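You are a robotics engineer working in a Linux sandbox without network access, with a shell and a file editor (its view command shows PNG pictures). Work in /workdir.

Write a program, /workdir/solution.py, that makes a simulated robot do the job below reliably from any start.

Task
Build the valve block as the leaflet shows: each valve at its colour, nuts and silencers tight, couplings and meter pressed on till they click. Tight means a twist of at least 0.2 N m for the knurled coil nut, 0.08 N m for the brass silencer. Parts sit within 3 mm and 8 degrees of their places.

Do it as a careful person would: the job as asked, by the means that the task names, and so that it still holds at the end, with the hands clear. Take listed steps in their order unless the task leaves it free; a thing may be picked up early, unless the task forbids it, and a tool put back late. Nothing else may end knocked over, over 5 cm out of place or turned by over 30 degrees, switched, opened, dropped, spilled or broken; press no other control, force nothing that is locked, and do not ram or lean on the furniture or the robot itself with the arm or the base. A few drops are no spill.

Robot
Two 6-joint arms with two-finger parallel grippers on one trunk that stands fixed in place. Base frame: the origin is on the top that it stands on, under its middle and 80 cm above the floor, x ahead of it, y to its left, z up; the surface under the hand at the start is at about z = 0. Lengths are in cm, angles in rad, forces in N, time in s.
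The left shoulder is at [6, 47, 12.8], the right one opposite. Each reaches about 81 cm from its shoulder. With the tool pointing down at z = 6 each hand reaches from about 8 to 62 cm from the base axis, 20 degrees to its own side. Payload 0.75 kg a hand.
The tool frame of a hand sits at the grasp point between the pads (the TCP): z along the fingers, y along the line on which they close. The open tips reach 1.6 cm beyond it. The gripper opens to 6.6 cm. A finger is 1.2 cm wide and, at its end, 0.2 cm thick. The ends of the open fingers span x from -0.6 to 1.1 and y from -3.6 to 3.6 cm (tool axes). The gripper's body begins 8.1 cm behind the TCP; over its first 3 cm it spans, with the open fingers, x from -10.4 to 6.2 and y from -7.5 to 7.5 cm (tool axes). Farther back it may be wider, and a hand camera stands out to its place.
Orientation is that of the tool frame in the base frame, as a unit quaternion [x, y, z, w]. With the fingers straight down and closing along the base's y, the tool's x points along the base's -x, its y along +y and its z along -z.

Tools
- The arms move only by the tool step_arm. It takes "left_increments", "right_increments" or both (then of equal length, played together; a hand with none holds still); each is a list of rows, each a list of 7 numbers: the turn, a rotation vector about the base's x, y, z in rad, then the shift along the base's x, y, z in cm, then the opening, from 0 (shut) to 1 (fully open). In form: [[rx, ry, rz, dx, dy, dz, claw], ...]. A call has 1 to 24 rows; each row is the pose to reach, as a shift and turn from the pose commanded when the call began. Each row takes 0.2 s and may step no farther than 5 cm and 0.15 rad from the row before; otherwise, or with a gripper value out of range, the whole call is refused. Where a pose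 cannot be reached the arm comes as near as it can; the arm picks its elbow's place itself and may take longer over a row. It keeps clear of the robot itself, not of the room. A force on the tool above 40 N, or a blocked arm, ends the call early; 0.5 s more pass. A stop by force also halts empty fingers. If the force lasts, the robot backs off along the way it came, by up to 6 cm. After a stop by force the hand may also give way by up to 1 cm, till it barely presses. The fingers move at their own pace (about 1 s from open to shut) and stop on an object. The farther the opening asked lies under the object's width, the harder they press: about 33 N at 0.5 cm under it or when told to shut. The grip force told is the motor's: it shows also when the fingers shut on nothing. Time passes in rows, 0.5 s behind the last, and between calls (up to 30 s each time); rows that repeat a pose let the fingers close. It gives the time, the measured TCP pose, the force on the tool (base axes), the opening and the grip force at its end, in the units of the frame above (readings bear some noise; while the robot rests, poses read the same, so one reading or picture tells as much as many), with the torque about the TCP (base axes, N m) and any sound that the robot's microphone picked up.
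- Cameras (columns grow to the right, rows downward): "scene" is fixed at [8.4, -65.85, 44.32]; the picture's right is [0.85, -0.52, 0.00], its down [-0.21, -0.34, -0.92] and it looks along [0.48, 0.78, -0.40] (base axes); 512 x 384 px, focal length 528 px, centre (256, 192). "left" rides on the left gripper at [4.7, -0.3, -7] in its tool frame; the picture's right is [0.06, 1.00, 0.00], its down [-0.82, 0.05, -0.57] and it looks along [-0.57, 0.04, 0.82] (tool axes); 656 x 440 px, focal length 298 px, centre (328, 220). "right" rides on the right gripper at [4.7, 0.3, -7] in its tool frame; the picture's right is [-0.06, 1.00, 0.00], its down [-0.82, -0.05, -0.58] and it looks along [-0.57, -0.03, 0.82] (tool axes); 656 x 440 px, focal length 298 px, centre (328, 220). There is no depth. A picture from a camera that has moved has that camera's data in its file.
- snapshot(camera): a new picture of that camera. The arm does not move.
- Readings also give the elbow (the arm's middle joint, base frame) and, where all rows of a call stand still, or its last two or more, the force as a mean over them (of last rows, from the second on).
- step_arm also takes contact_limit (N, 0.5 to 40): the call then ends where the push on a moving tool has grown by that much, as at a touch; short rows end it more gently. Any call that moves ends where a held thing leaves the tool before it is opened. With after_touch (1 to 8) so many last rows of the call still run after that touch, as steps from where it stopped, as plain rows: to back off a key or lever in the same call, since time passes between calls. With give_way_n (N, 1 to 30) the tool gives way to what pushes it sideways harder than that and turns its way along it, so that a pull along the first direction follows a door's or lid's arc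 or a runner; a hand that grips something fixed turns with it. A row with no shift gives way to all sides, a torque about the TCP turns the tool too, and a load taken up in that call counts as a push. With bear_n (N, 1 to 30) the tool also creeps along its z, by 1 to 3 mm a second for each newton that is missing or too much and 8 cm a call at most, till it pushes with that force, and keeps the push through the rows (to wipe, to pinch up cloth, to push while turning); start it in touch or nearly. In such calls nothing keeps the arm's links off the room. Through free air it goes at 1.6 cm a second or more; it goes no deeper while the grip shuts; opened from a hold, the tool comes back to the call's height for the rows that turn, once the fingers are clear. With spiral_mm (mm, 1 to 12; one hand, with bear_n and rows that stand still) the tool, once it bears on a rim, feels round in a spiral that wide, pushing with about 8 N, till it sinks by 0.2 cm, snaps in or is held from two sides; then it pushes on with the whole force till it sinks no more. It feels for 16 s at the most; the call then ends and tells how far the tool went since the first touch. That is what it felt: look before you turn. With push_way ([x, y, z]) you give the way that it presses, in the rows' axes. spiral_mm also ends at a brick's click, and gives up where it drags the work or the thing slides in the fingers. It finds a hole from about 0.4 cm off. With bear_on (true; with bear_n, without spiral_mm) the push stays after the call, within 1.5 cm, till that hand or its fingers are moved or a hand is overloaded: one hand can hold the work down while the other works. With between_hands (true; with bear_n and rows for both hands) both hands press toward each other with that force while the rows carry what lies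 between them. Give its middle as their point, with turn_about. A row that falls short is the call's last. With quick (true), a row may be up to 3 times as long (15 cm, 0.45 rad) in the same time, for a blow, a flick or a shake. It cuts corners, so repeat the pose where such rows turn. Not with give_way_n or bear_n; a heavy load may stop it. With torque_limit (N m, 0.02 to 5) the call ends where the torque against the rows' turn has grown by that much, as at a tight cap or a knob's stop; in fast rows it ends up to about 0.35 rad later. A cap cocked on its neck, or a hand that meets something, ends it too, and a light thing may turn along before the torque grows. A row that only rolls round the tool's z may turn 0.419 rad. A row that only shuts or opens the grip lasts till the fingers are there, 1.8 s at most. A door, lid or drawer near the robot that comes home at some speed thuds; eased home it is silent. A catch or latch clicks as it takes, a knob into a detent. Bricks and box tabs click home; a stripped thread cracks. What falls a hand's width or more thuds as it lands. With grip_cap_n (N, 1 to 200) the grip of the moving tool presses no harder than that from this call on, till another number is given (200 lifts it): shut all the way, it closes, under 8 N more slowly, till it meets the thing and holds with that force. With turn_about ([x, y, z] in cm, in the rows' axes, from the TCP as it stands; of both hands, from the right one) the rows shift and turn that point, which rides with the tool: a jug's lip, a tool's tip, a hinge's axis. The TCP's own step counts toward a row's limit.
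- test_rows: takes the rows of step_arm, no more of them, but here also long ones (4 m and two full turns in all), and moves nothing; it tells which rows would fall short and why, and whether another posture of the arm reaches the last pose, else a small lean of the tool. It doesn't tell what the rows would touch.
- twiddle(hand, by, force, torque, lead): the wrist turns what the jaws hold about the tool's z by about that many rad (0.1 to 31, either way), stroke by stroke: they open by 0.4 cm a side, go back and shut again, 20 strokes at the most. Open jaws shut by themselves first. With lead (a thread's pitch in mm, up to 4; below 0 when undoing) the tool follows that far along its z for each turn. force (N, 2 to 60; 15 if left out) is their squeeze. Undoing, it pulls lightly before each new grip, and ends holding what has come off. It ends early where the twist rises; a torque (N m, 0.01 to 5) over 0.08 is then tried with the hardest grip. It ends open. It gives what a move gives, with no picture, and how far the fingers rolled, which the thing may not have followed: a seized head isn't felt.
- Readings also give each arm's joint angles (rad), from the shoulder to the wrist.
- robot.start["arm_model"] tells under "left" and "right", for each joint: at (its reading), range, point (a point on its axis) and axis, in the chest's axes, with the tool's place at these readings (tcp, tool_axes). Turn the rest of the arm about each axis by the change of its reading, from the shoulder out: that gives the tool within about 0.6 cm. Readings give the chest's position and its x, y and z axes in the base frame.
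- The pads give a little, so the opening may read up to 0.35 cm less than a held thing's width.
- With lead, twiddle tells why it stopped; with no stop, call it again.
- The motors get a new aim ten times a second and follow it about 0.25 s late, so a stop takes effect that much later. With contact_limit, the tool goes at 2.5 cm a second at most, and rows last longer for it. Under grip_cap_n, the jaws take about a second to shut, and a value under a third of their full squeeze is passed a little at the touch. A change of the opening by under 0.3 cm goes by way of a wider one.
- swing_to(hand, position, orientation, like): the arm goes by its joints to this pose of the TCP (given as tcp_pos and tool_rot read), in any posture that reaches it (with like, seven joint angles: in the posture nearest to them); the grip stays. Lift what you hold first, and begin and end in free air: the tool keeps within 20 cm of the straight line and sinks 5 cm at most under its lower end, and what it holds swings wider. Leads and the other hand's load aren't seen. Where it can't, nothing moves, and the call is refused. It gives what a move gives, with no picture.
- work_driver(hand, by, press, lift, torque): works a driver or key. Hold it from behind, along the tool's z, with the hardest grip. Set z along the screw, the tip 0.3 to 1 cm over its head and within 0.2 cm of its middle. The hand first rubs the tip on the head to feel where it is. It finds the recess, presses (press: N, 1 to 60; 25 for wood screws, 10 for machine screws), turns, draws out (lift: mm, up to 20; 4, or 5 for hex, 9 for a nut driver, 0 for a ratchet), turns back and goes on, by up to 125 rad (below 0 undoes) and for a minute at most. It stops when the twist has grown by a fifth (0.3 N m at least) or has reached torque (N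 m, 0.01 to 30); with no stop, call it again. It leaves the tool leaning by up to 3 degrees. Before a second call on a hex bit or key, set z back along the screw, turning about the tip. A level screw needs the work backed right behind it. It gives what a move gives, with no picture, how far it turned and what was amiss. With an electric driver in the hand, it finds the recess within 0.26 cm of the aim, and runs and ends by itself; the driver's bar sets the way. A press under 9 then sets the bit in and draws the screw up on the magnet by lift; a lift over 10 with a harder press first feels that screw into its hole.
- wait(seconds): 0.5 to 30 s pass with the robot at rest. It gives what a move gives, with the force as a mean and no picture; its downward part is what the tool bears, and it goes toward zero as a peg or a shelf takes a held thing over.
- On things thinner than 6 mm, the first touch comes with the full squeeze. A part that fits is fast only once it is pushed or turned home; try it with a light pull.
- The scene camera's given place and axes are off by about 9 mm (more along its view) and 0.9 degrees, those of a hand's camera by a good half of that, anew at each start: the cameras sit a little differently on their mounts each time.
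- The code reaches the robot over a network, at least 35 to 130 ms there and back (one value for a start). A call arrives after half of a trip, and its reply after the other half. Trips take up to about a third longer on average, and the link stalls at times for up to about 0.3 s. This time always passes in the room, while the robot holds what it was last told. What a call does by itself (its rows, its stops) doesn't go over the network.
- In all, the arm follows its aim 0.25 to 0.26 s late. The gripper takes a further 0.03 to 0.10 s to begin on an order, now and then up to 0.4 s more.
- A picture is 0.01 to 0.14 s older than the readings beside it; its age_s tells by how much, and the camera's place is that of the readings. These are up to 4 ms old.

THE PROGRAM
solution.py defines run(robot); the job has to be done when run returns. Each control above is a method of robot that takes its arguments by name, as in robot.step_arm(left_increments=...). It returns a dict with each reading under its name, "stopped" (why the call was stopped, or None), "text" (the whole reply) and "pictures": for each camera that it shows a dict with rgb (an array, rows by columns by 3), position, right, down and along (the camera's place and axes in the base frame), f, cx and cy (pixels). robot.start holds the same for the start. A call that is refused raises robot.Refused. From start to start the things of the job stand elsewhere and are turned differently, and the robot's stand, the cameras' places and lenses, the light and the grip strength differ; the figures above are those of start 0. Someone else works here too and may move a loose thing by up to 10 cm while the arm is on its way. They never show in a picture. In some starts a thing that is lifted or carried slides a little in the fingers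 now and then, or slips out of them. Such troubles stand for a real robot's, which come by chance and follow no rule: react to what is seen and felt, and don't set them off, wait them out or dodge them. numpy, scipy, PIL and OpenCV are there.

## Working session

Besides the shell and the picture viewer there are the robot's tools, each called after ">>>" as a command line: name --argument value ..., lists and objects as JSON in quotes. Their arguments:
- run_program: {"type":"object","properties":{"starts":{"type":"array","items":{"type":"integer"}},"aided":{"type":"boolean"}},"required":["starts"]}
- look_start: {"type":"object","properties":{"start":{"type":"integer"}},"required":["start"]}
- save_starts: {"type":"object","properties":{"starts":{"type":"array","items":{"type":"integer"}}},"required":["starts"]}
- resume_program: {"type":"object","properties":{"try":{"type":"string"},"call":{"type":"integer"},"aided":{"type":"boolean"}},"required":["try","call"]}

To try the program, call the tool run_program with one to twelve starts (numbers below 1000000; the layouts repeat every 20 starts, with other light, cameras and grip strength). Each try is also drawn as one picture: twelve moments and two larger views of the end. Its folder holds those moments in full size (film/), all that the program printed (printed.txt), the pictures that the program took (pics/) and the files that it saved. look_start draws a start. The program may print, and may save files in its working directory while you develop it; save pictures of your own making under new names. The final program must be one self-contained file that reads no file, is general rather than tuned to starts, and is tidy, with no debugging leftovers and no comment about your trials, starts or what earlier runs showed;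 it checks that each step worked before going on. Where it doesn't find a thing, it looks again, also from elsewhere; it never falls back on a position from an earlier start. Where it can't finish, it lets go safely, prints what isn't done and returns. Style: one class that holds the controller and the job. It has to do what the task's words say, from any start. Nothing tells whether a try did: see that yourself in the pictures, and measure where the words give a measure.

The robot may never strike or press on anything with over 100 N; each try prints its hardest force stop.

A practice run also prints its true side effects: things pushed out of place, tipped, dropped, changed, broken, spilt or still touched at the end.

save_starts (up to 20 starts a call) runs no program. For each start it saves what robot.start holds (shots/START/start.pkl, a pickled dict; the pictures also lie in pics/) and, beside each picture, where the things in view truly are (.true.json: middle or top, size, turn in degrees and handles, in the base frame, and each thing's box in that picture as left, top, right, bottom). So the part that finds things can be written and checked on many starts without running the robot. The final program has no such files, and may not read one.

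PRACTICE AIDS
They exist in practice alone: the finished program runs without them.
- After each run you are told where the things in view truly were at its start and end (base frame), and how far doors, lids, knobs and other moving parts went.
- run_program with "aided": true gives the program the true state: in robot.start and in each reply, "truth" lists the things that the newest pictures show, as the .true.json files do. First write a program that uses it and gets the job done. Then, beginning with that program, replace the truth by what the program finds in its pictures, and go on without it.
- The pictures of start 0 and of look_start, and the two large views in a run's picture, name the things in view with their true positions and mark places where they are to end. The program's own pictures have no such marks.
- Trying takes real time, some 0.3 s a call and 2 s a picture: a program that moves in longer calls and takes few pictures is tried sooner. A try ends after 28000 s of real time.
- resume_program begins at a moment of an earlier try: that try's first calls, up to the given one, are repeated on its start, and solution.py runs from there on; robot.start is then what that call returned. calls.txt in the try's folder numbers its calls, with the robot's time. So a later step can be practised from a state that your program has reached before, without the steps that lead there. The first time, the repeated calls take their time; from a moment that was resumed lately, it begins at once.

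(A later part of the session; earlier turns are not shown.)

View /tmp/a.png

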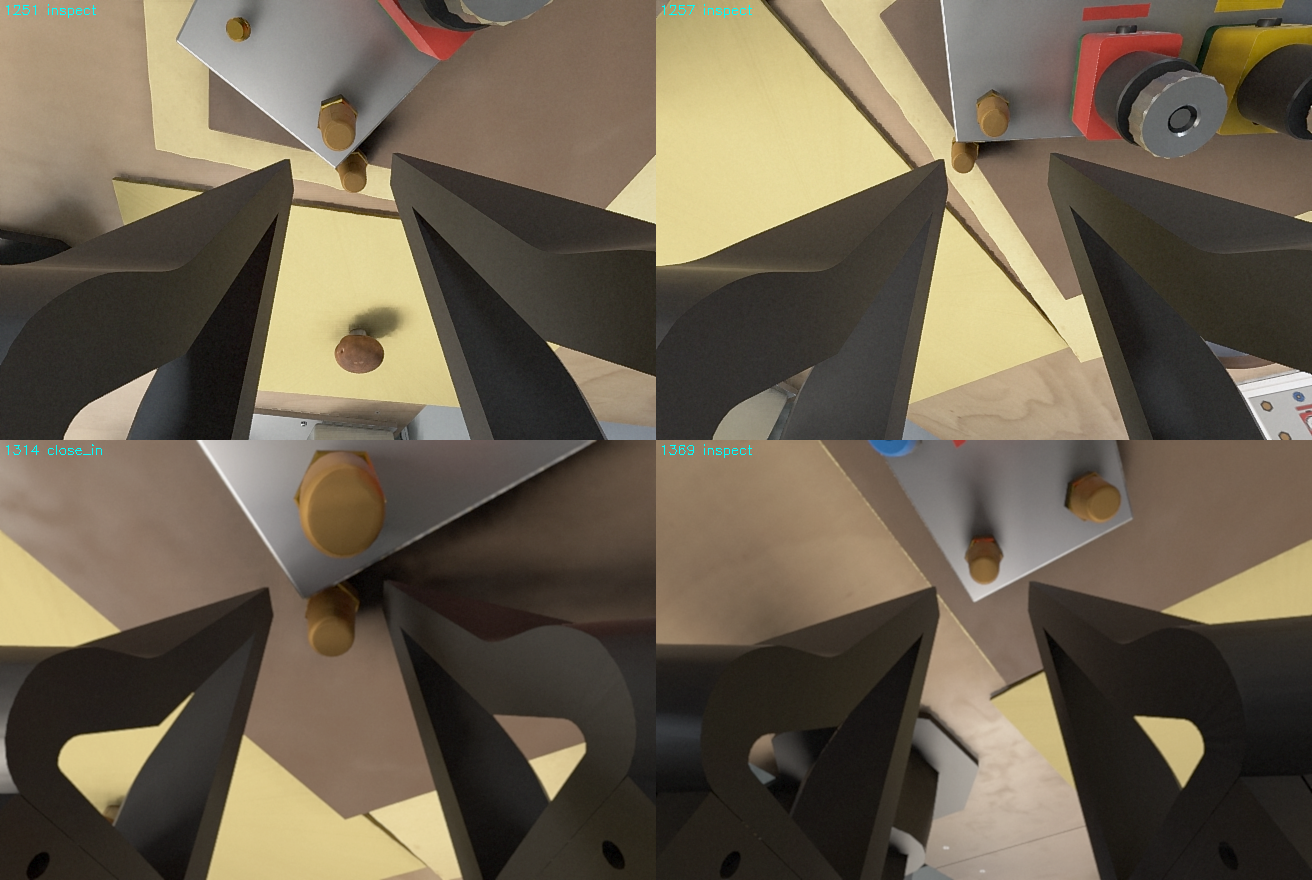

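```bash
cd /workdir; wc -l src/*.py; cat src/a_geo.py src/b_fit.py
```

```text
   69 src/a_geo.py
  168 src/b_fit.py
   62 src/c_arm.py
  140 src/d_models.py
  220 src/e_find.py
  366 src/f_job.py
  250 src/g_stock.py
  374 src/h_work.py
 1649 total
"""Builds the valve block with two soft arms that are guided by their hand cameras.

Lengths are in cm. A pose is a 4x4 matrix, a twist is [turn, shift].
"""
from collections import namedtuple
from contextlib import suppress
from functools import cache
from itertools import product
from types import SimpleNamespace

import cv2
import numpy as np
from numpy.linalg import inv, norm
from scipy.spatial import ConvexHull
from scipy.spatial.transform import Rotation

DEG = np.pi / 180
UP = np.array([0.0, 0.0, 1.0])


# ---------------------------------------------------------------- geometry

def pose(turn=(0, 0, 0), shift=(0, 0, 0)):
    """A pose from a rotation (vector or matrix) and a shift."""
    result = np.eye(4)
    turn = np.array(turn, float)
    result[:3, :3] = turn if turn.ndim == 2 else cv2.Rodrigues(turn)[0]
    result[:3, 3] = shift
    return result


def at(x=0.0, y=0.0, z=0.0, yaw=0.0):
    return pose(UP * yaw, (x, y, z))


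def apply(frame, points):
    return np.asarray(points, float) @ frame[:3, :3].T + frame[:3, 3]


def twist(start, end):
    """The turn and the shift that lead from one pose to another, in their common axes."""
    turn = Rotation.from_matrix(end[:3, :3] @ start[:3, :3].T).as_rotvec()
    return np.r_[turn, end[:3, 3] - start[:3, 3]]


def moved(frame, step):
    return pose(pose(step[:3])[:3, :3] @ frame[:3, :3], frame[:3, 3] + step[3:])


def raised(frame, height):
    return at(z=height) @ frame


def tilt_of(frame):
    return np.arccos(np.clip(frame[2, 2], -1, 1))


def yaw_of(frame):
    return np.arctan2(frame[1, 0] - frame[0, 1], frame[0, 0] + frame[1, 1])


def wrapped(angle):
    return (angle + np.pi) % (2 * np.pi) - np.pi


def pointing(place, yaw=0.0, pitch=0.0, roll=0.0):
    """A tool pose with the fingers down; a positive pitch points them away from the camera."""
    turn = Rotation.from_euler("ZYX", [yaw, -pitch, roll])
    return pose(turn.as_matrix() @ np.diag([-1.0, 1.0, -1.0]), place)


# ---------------------------------------------------------------- outlines in pictures

# A model is a list of convex shapes. A body shows its outline and hides what is behind it,
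# a face shows its rim from the front. The tint is what a shape has more of than its surroundings.
Shape = namedtuple("Shape", "points tint weight planes")
TINTS = {"any": (0, 0, 0), "red": (1, -.7, -.3), "yellow": (.5, .5, -1), "blue": (-1, 0, 1),
         "green": (-.8, 1, -.2), "brass": (.7, .3, -1), "dark": (-.4, -.4, -.4), "light": (.4, .4, .4)}


def body(*layers, tint="any", weight=1.0):
    points = np.vstack(layers)
    return Shape(points, tint, weight, np.unique(ConvexHull(points).equations.round(5), axis=0))


def face(points, tint="any", weight=1.0):
    return Shape(np.array(points, float), tint, weight, None)


def ring(radius, z, x=0.0, y=0.0, corners=28):
    angle = np.arange(corners) * 2 * np.pi / corners
    return np.c_[x + radius * np.cos(angle), y + radius * np.sin(angle), np.full(corners, z)]


def rectangle(x0, x1, y0, y1, z):
    return np.array([[x0, y0, z], [x1, y0, z], [x1, y1, z], [x0, y1, z]], float)


def placed(model, frame, weight=1.0):
    result = []
    for shape in model:
        planes = None if shape.planes is None else shape.planes @ inv(frame)
        result.append(Shape(apply(frame, shape.points), shape.tint, shape.weight * weight, planes))
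    return result


def project(view, points):
    return points[..., :2] / np.maximum(points[..., 2:], 0.3) * view.focal + view.centre


def silhouette(view, model, frame, grow=0):
    """The pixels that a model covers; frame is its pose in the camera's axes."""
    mask = np.zeros(view.image.shape[:2], np.uint8)
    for shape in model:
        points = apply(frame, shape.points)
        if points[:, 2].max() > 1:
            cv2.fillConvexPoly(mask, cv2.convexHull(project(view, points).round().astype(np.int32)), 1)
    return cv2.dilate(mask, np.ones((2 * grow + 1,) * 2)) > 0


def behind(planes, eye, points):
    """Which points a convex body hides from the eye."""
    start = planes[:, :3] @ eye + planes[:, 3] - 0.02
    rate = (points - eye) @ planes[:, :3].T + 1e-12
    enter = np.where(rate < 0, -start / rate, 0).max(1)
    leave = np.where(rate > 0, -start / rate, 1).min(1)
    return (enter < leave) & (enter < 0.993)


def outline(view, model, frame, hidden=None):
    """Points on a model's visible edges, with their normals in the picture, tints and weights."""
    eye = inv(frame)[:3, 3]
    rows = [np.zeros((0, 10))]
    for index, shape in enumerate(model):
        corners = shape.points
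        seen = apply(frame, corners)
        if shape.weight == 0 or seen[:, 2].min() < 1:
            continue
        if shape.planes is None:
            normal = np.cross(corners[1] - corners[0], corners[2] - corners[1])
            if normal @ (eye - corners[0]) < 0.15 * norm(normal) * norm(eye - corners[0]):
                continue
        pixels = project(view, seen)
        first = cv2.convexHull(pixels.astype(np.float32), returnPoints=False).ravel()
        second = np.roll(first, -1)
        lengths = norm(pixels[second] - pixels[first], axis=1)
        ends = np.r_[0, np.cumsum(lengths)]
        along = np.arange(1.5, ends[-1], max(3, ends[-1] / 250))
        side = np.searchsorted(ends, along) - 1
        a, b = first[side], second[side]
        share = (along - ends[side]) / lengths[side]
        share = share * seen[a, 2] / (share * seen[a, 2] + (1 - share) * seen[b, 2])
        points = corners[a] + share[:, None] * (corners[b] - corners[a])
        normals = (pixels[b] - pixels[a])[:, ::-1] * [1, -1] / lengths[side, None]
        normals *= np.sign(np.sum(normals * (pixels[a] - pixels.mean(0)), 1))[:, None]
        rows.append(np.c_[points, normals, np.tile([*TINTS[shape.tint], shape.weight, index], (len(a), 1))])
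    rows = np.vstack(rows)
    pixels = project(view, apply(frame, rows[:, :3])).round().astype(int)
    inside = np.all((pixels > 3) & (pixels < np.array(view.image.shape[1::-1]) - 4), 1)
    if hidden is not None:
        inside[inside] = ~hidden[pixels[inside, 1], pixels[inside, 0]]
    rows = rows[inside]
    for index, shape in enumerate(model):
        if shape.planes is not None:
            rows = rows[~behind(shape.planes, eye, rows[:, :3]) | (rows[:, 9] == index)]
    return SimpleNamespace(points=rows[:, :3], normals=rows[:, 3:5], tints=rows[:, 5:8],
                           weights=rows[:, 8], shapes=rows[:, 9].astype(int))


def edge_strength(drops, tints):
    """How well the drops in colour from inside to outside suit each edge's tint."""
    return np.where(tints.any(1)[:, None], np.einsum("nsc,nc->ns", drops, tints),
                    0.6 * np.sqrt(np.einsum("nsc,nsc->ns", drops, drops)))


def nearest_edges(view, pixels, normals, tints, reach):
    """How far along each normal the best edge lies, and how strong it is."""
    steps = np.arange(-reach - 1, reach + 1.01, 0.5)
    profile = 0
    for aside in (-1, 0, 1):
        grid = pixels[:, None] + steps[:, None] * normals[:, None] + aside * (normals[:, ::-1] * [1, -1])[:, None]
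        profile = profile + cv2.remap(view.image, grid.astype(np.float32), None, cv2.INTER_LINEAR,
                                      borderMode=cv2.BORDER_REPLICATE) / 3
    drop, steps = profile[:, :-2] - profile[:, 2:], steps[1:-1]
    strength = edge_strength(drop, tints)
    middle = strength[:, 1:-1]
    merit = np.where((middle >= strength[:, 2:]) & (middle > strength[:, :-2]),
                     middle * np.exp(-0.8 * (steps[1:-1] / reach) ** 2), -1)
    best, every = merit.argmax(1) + 1, np.arange(len(pixels))
    before, peak, after = (strength[every, best + k] for k in (-1, 0, 1))
    shift = np.clip(0.5 * (before - after) / np.minimum(before - 2 * peak + after, -1e-6), -0.5, 0.5)
    return steps[best] + 0.5 * shift, np.where(merit.max(1) > 0, peak, 0)


def fit(sights, model, guess, spread, reaches=(10, 6, 4, 3, 2), start=None, axes=np.eye(4)):
    """Moves a model till its edges lie on those of the pictures.

    A sight is (view, pose of the guess's parent frame in the camera, mask of hidden pixels).
    The spread says how far the pose may lie from the guess, as a twist in axes that ride with the model.
    """
    frame = guess if start is None else start
    scaled = np.kron(np.eye(2), axes[:3, :3].T)
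    scaled[3:, :3] = axes[:3, :3].T @ np.cross(np.eye(3), axes[:3, 3]).T
    scaled /= np.array(spread)[:, None]
    prior = scaled.T @ scaled
    result = SimpleNamespace(pose=frame, score=0.0, count=0, information=prior, edges=[])
    for reach in reaches:
        found = []
        for view, parent, hidden in sights:
            edges = outline(view, model, parent @ frame, hidden)
            if len(edges.points):
                pixels = project(view, apply(parent @ frame, edges.points))
                shift, strength = nearest_edges(view, pixels, edges.normals, edges.tints, reach)
                edges.goal = np.sum(pixels * edges.normals, 1) + shift
                edges.sharp = np.clip((strength - 1.5) / 5, 0, 1)
                found.append((view, parent, edges))
        if not found:
            return result
        for step in range(4):
            information, pull = prior.copy(), prior @ twist(np.eye(4), inv(frame) @ guess)
            for view, parent, edges in found:
                seen = apply(parent @ frame, edges.points)
                edges.miss = edges.goal - np.sum(project(view, seen) * edges.normals, 1)
                slope = np.c_[edges.normals, -np.sum(edges.normals * seen[:, :2], 1) / seen[:, 2]]
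                slope = slope * view.focal / seen[:, 2:] @ (parent @ frame)[:3, :3]
                slope = np.c_[np.cross(edges.points, slope), slope]
                trust = edges.weights * edges.sharp / (1 + (edges.miss / max(0.6, reach / (1.5 + step))) ** 2) ** 2
                information += slope.T @ (slope * trust[:, None])
                pull += slope.T @ (trust * edges.miss)
            change = np.linalg.solve(information, pull)
            frame = frame @ pose(change[:3], change[3:])
    result.edges = [edges for _, _, edges in found]
    weights = np.concatenate([edges.weights for edges in result.edges])
    hits = np.concatenate([edges.sharp / (1 + (edges.miss / 1.1) ** 4) for edges in result.edges])
    result.pose, result.information, result.count = frame, information, weights.sum()
    result.score = weights @ hits / (weights.sum() + 5)
    return result
```

```bash
cd /workdir; cat src/c_arm.py src/d_models.py
```

```text
# ---------------------------------------------------------------- arm kinematics

JOINTS = [0, 1, 3, 4, 5, 6]
WRIST = np.array([0.0, 0.0, -20.0])   # in tool axes
REACH, EASY_REACH = 60.1, 58.8   # from the shoulder to the wrist, with the elbow still a little bent


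def arm_of(start, name):
    """The joint axes of an arm, from the robot's own description."""
    model = start["arm_model"][name]
    chest = pose(Rotation.from_matrix(np.transpose(start["chest axes"])).as_matrix(), start["chest position"])
    axes = np.array(model["axis"], float)[JOINTS] @ chest[:3, :3].T
    tool = pose(Rotation.from_matrix(np.transpose(model["tool_axes"])).as_matrix(), model["tcp"])
    return SimpleNamespace(home=np.array(model["at"])[JOINTS], limits=np.array(model["range"])[JOINTS],
                           axes=axes / norm(axes, axis=1)[:, None], tool=chest @ tool,
                           points=apply(chest, np.array(model["point"])[JOINTS]))


def forward(arm, angles):
    """The tool's pose and the twist of the tool for each radian of each joint."""
    frame, axes, points = np.eye(4), [], []
    for axis, point, angle in zip(arm.axes, arm.points, angles - arm.home):
        axes.append(frame[:3, :3] @ axis)
        points.append(apply(frame, point))
        turn = cv2.Rodrigues(axis * angle)[0]
        frame = frame @ pose(turn, point - turn @ point)
    frame = frame @ arm.tool
    return frame, np.c_[axes, np.cross(axes, frame[:3, 3] - points)].T


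def inverse(arm, frame, angles):
    """The joint angles for a pose, nearest to the given ones; None where there are none."""
    for _ in range(40):
        now, jacobian = forward(arm, angles)
        error = twist(now, frame)
        if np.abs(error).max() < 1e-4:
            return angles
        step = np.linalg.lstsq(jacobian, error, rcond=None)[0]
        angles = angles + step * min(1, 0.5 / np.abs(step).max())
    return None


def wrist_offset(arm, tool):
    return apply(tool, WRIST) - arm.points[1]


def stretch(arm, tool):
    return norm(wrist_offset(arm, tool))


def posture(arm, tool):
    """The joint angles for a pose with the elbow up; None where it is out of reach."""
    wrist, home = wrist_offset(arm, tool), wrist_offset(arm, arm.tool)
    if norm(wrist) > REACH:
        return None
    seed = arm.home.copy()
    seed[0] += np.arctan2(np.cross(home, wrist)[2], home[:2] @ wrist[:2]) * arm.axes[0, 2]
    turned, jacobian = forward(arm, seed)
    seed[5] += twist(turned, tool)[:3] @ jacobian[:3, 5]
    return inverse(arm, tool, seed)


# ---------------------------------------------------------------- the things of the job

TIPS, PADS = 1.55, 1.0   # where the fingers end and where they hold, along the tool's z
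FULL_OPENING = 6.6


def corners_of(model):
    return np.vstack([shape.points for shape in model])


def box(x0, x1, y0, y1, z0, z1, **looks):
    return body(rectangle(x0, x1, y0, y1, z0), rectangle(x0, x1, y0, y1, z1), **looks)


def cylinder(radius, z0, z1, x=0.0, y=0.0, corners=28, **looks):
    return body(ring(radius, z0, x, y, corners), ring(radius, z1, x, y, corners), **looks)


def bore(radius, height, x=0.0, tint="dark"):
    """Both mouths of a hole that runs through a part."""
    return [face(ring(radius, height, x), tint), face(ring(radius, 0, x)[::-1], tint)]


def fingers(width):
    """The two fingers in tool axes."""
    wedge = [[0.89, -0.01, 1.53], [-0.1, -0.01, 1.53], [0.89, 0.16, 1.53], [-0.1, 0.16, 1.53],
             [-2.53, 0.68, -5.07], [2.57, 0.68, -5.07], [2.18, 3.17, -5.07], [-0.73, 3.17, -5.07]]
    knuckle = [ring(0.8, y, 2.27, -4.97, 12)[:, [0, 2, 1]] for y in (0.4, 2.9)]
    root = [[x, y, z] for x, z in ((2.6, -5), (-2.4, -4.6), (2.6, -6), (-2.4, -7)) for y in (0.6, 3.6)]
    return [body((np.array(points) + [0, width / 2, 0]) * [1, side, 1], tint="dark", weight=weight)
            for side in (-1, 1) for points, weight in ((wedge, 1), (np.vstack(knuckle), 0), (root, 0))]


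def solid(model, extra=np.zeros((0, 3))):
    """The bodies of a model, merged for measuring gaps."""
    bodies = [shape for shape in model if shape.planes is not None]
    return SimpleNamespace(points=np.vstack([corners_of(bodies), extra]), planes=np.vstack([shape.planes for shape in bodies]),
                           firsts=np.cumsum([0] + [len(shape.planes) for shape in bodies[:-1]]))


@cache
def gripper(width):
    """Fingers, camera and housing as a solid in tool axes."""
    model = fingers(width)
    edges = [np.linspace(wedge.points[:4], wedge.points[[5, 4, 6, 7]], 10).reshape(-1, 3) for wedge in model[::3]]
    edges += [np.linspace((x, -7.5, -8.1), (x, 7.5, -8.1), 8) for x in (-10.4, 6.2)]
    camera = placed([box(-2.1, 2.1, -2.1, 2.1, -2.3, 0)], pose((0, -35 * DEG, 0), (4.7, 0, -7)))
    return solid(model + camera + [box(-10.4, 6.2, -7.5, 7.5, -11.1, -8.1)], np.vstack(edges))


def gap(moving, frame, fixed):
    """About how far a solid at this pose is from another; below zero where they overlap."""
    def distance(points, other):
        return np.maximum.reduceat(other.planes[:, :3] @ points.T + other.planes[:, 3:], other.firsts).min()

    return min(distance(apply(frame, moving.points), fixed), distance(apply(inv(frame), fixed.points), moving))


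def plate(height, tint):
    """The shape that gaskets and valves share; x points to the dowel hole."""
    corners = [(1.7, 1.25), (-1.7, 1.25), (-1.7, -1.25), (1.7, -1.25)]
    rim = np.vstack([ring(0.35, 0, x, y, 16)[np.arange(4 * k, 4 * k + 5) % 16] for k, (x, y) in enumerate(corners)])
    return [body(rim, rim + UP * height, tint=tint), *bore(0.425, height), *bore(0.27, height, 1.36)]


def valve(tint):
    button = body(*(ring(0.4, x, 0.9)[:, ::-1] for x in (-2.05, -2.3)), tint="dark", weight=0.3)
    return plate(2.6, tint) + [button]


def kind_of(name, hue, model, width, tips, steady, torque=0.0, pitch=0.0, **marks):
    """A kind of part.

    The finger tips hold it at `tips` above its foot. Let go at a tilt of up to `steady` degrees, it drops
    back on its foot. A threaded part has the torque that makes it tight and the pitch of its thread.
    """
    corners = corners_of(model)
    marks = {"round": True, "keyed": False, "clicks": False, "spins": (0,), **marks}
    return SimpleNamespace(name=name, hue=hue, model=model, width=width, tips=tips, steady=steady * DEG, torque=torque,
                           pitch=pitch, corners=corners, middle=UP * corners[:, 2].max() / 2, solid=solid(model),
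                           painted=corners_of([shape for shape in model if shape.tint == hue] or model), **marks)


COLOUR_PLACES = {"blue": 6.0, "red": -6.0, "yellow": 0.0}
GASKET = kind_of("gasket", "green", plate(0.6, "green"), 3.2, -0.15, 50, round=False, keyed=True)
VALVES = {tint: kind_of(tint + " valve", tint, valve(tint), 3.2, 0.9, 35, round=False, keyed=True) for tint in COLOUR_PLACES}
COIL = kind_of("coil", "grey", [cylinder(1.49, 0.03, 2.57), face(ring(1.47, 2.58), weight=0.3),
                                face(ring(1.47, 0.02)[::-1], weight=0.3), *bore(0.425, 2.58)], 3.0, 0.9, 42)
NUT = kind_of("nut", "grey", [cylinder(1.28, 0.48, 1.44, weight=0.5), cylinder(0.79, 0, 0.48, weight=0.5),
                              face(ring(1.265, 1.45)), face(ring(1.27, 0.48)[::-1], weight=0.3),
                              face(ring(0.76, 0)[::-1], weight=0.5), *bore(0.425, 1.45, tint="any")],
              2.6, 0.45, 42, torque=0.2, pitch=0.125)
COUPLING = kind_of("coupling", "blue", [cylinder(0.79, 1.5, 2.57, tint="blue"), cylinder(0.75, 0, 1.5, weight=0.2),
                                        *bore(0.29, 2.58)], 1.55, 1.0, 20, clicks=True)
SILENCER = kind_of("silencer", "brass", [body(ring(0.83, 0.9), ring(0.635, 2.8), ring(0.54, 2.95), tint="brass"),
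                                         cylinder(0.93, 0, 0.9, corners=6, tint="brass"),
                                         face(ring(0.93, 0.9, corners=6), weight=0.3)],
                   1.6, 1.2, 22, torque=0.08, pitch=0.09, spins=(0, 20, 40))
METER = kind_of("meter", "grey", [cylinder(1.98, 1.4, 3.28, tint="dark"), cylinder(0.95, 0, 1.4, tint="brass", weight=0.5),
                                  face(ring(1.83, 3.29), "light", 2)], 3.95, 1.7, 15, keyed=True, clicks=True)

# The leaflet's steps in their order: the kind, the place of its foot, and the top of the peg that it goes over.
STUD_TOP, DOWEL_TOP, NIPPLE_TOP, PORT_TOP = 7.02, 1.16, 1.42, 0.81
Seat = namedtuple("Seat", "kind place peg")
SEATS = [*(Seat(GASKET, (0, y, 0), STUD_TOP) for y in COLOUR_PLACES.values()),
         *(Seat(VALVES[tint], (0, y, 0.6), STUD_TOP) for tint, y in COLOUR_PLACES.items()),
         *(Seat(COIL, (0, y, 3.2), STUD_TOP) for y in COLOUR_PLACES.values()),
         *(Seat(NUT, (0, y, 5.8), STUD_TOP) for y in COLOUR_PLACES.values()),
         *(Seat(COUPLING, (-4.6, y, 0.3), NIPPLE_TOP) for y in COLOUR_PLACES.values()),
         *(Seat(SILENCER, (x, -11.8, 0), PORT_TOP) for x in (1.1, -4.1)),
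         Seat(METER, (-1.5, 11.8, 0.3), NIPPLE_TOP)]

# What parts may rest on, as x0, x1, y0, y1 and the height of the top.
BLOCK, RACK = (-5.98, 2.98, -13.94, 13.94, 0), (9.8, 14.4, 9.5, 29.5, -1.5)
MAT, BOARD, TABLE = (-10.5, 15.5, -30, 30, -2.2), (-11.2, 32, -70, 41, -3.1), (-99, 99, -99, 99, -4.5)
MARK_X = -2.8


def outside(surface, points):
    x, y = np.transpose(points)[:2]
    return np.max([surface[0] - x, x - surface[1], surface[2] - y, y - surface[3]], 0)


def manifold():
    """The base of the valve block. Its frame, on the top face at the middle stud, is the job's frame."""
    model = [box(*BLOCK, -2.12, weight=0.05), face(rectangle(*BLOCK), weight=0.2)]
    for tint, y in COLOUR_PLACES.items():
        model += [face(rectangle(MARK_X - 0.25, MARK_X + 0.25, y - 1.5, y + 1.5, 0.01), tint),
                  face(rectangle(-1.93, -0.39, y - 2.1, y + 2.1, -6.01)[:, ::-1], tint),
                  body(ring(0.39, 0, 0, y), ring(0.39, STUD_TOP - 0.1, 0, y), ring(0.29, STUD_TOP, 0, y), weight=0.5),
                  cylinder(0.24, 0, DOWEL_TOP, 1.4, y, weight=0.5)]
    for kind, (x, y, _), peg in SEATS:
        if kind.clicks:
            model += [cylinder(0.69, 0, 0.3, x, y, 6, tint="brass"),
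                      body(ring(0.32, 0.3, x, y), ring(0.32, 1.21, x, y), ring(0.21, peg, x, y), tint="brass")]
        elif kind is SILENCER:
            model.append(cylinder(0.385, 0, peg, x, y, tint="brass"))
    return model
```

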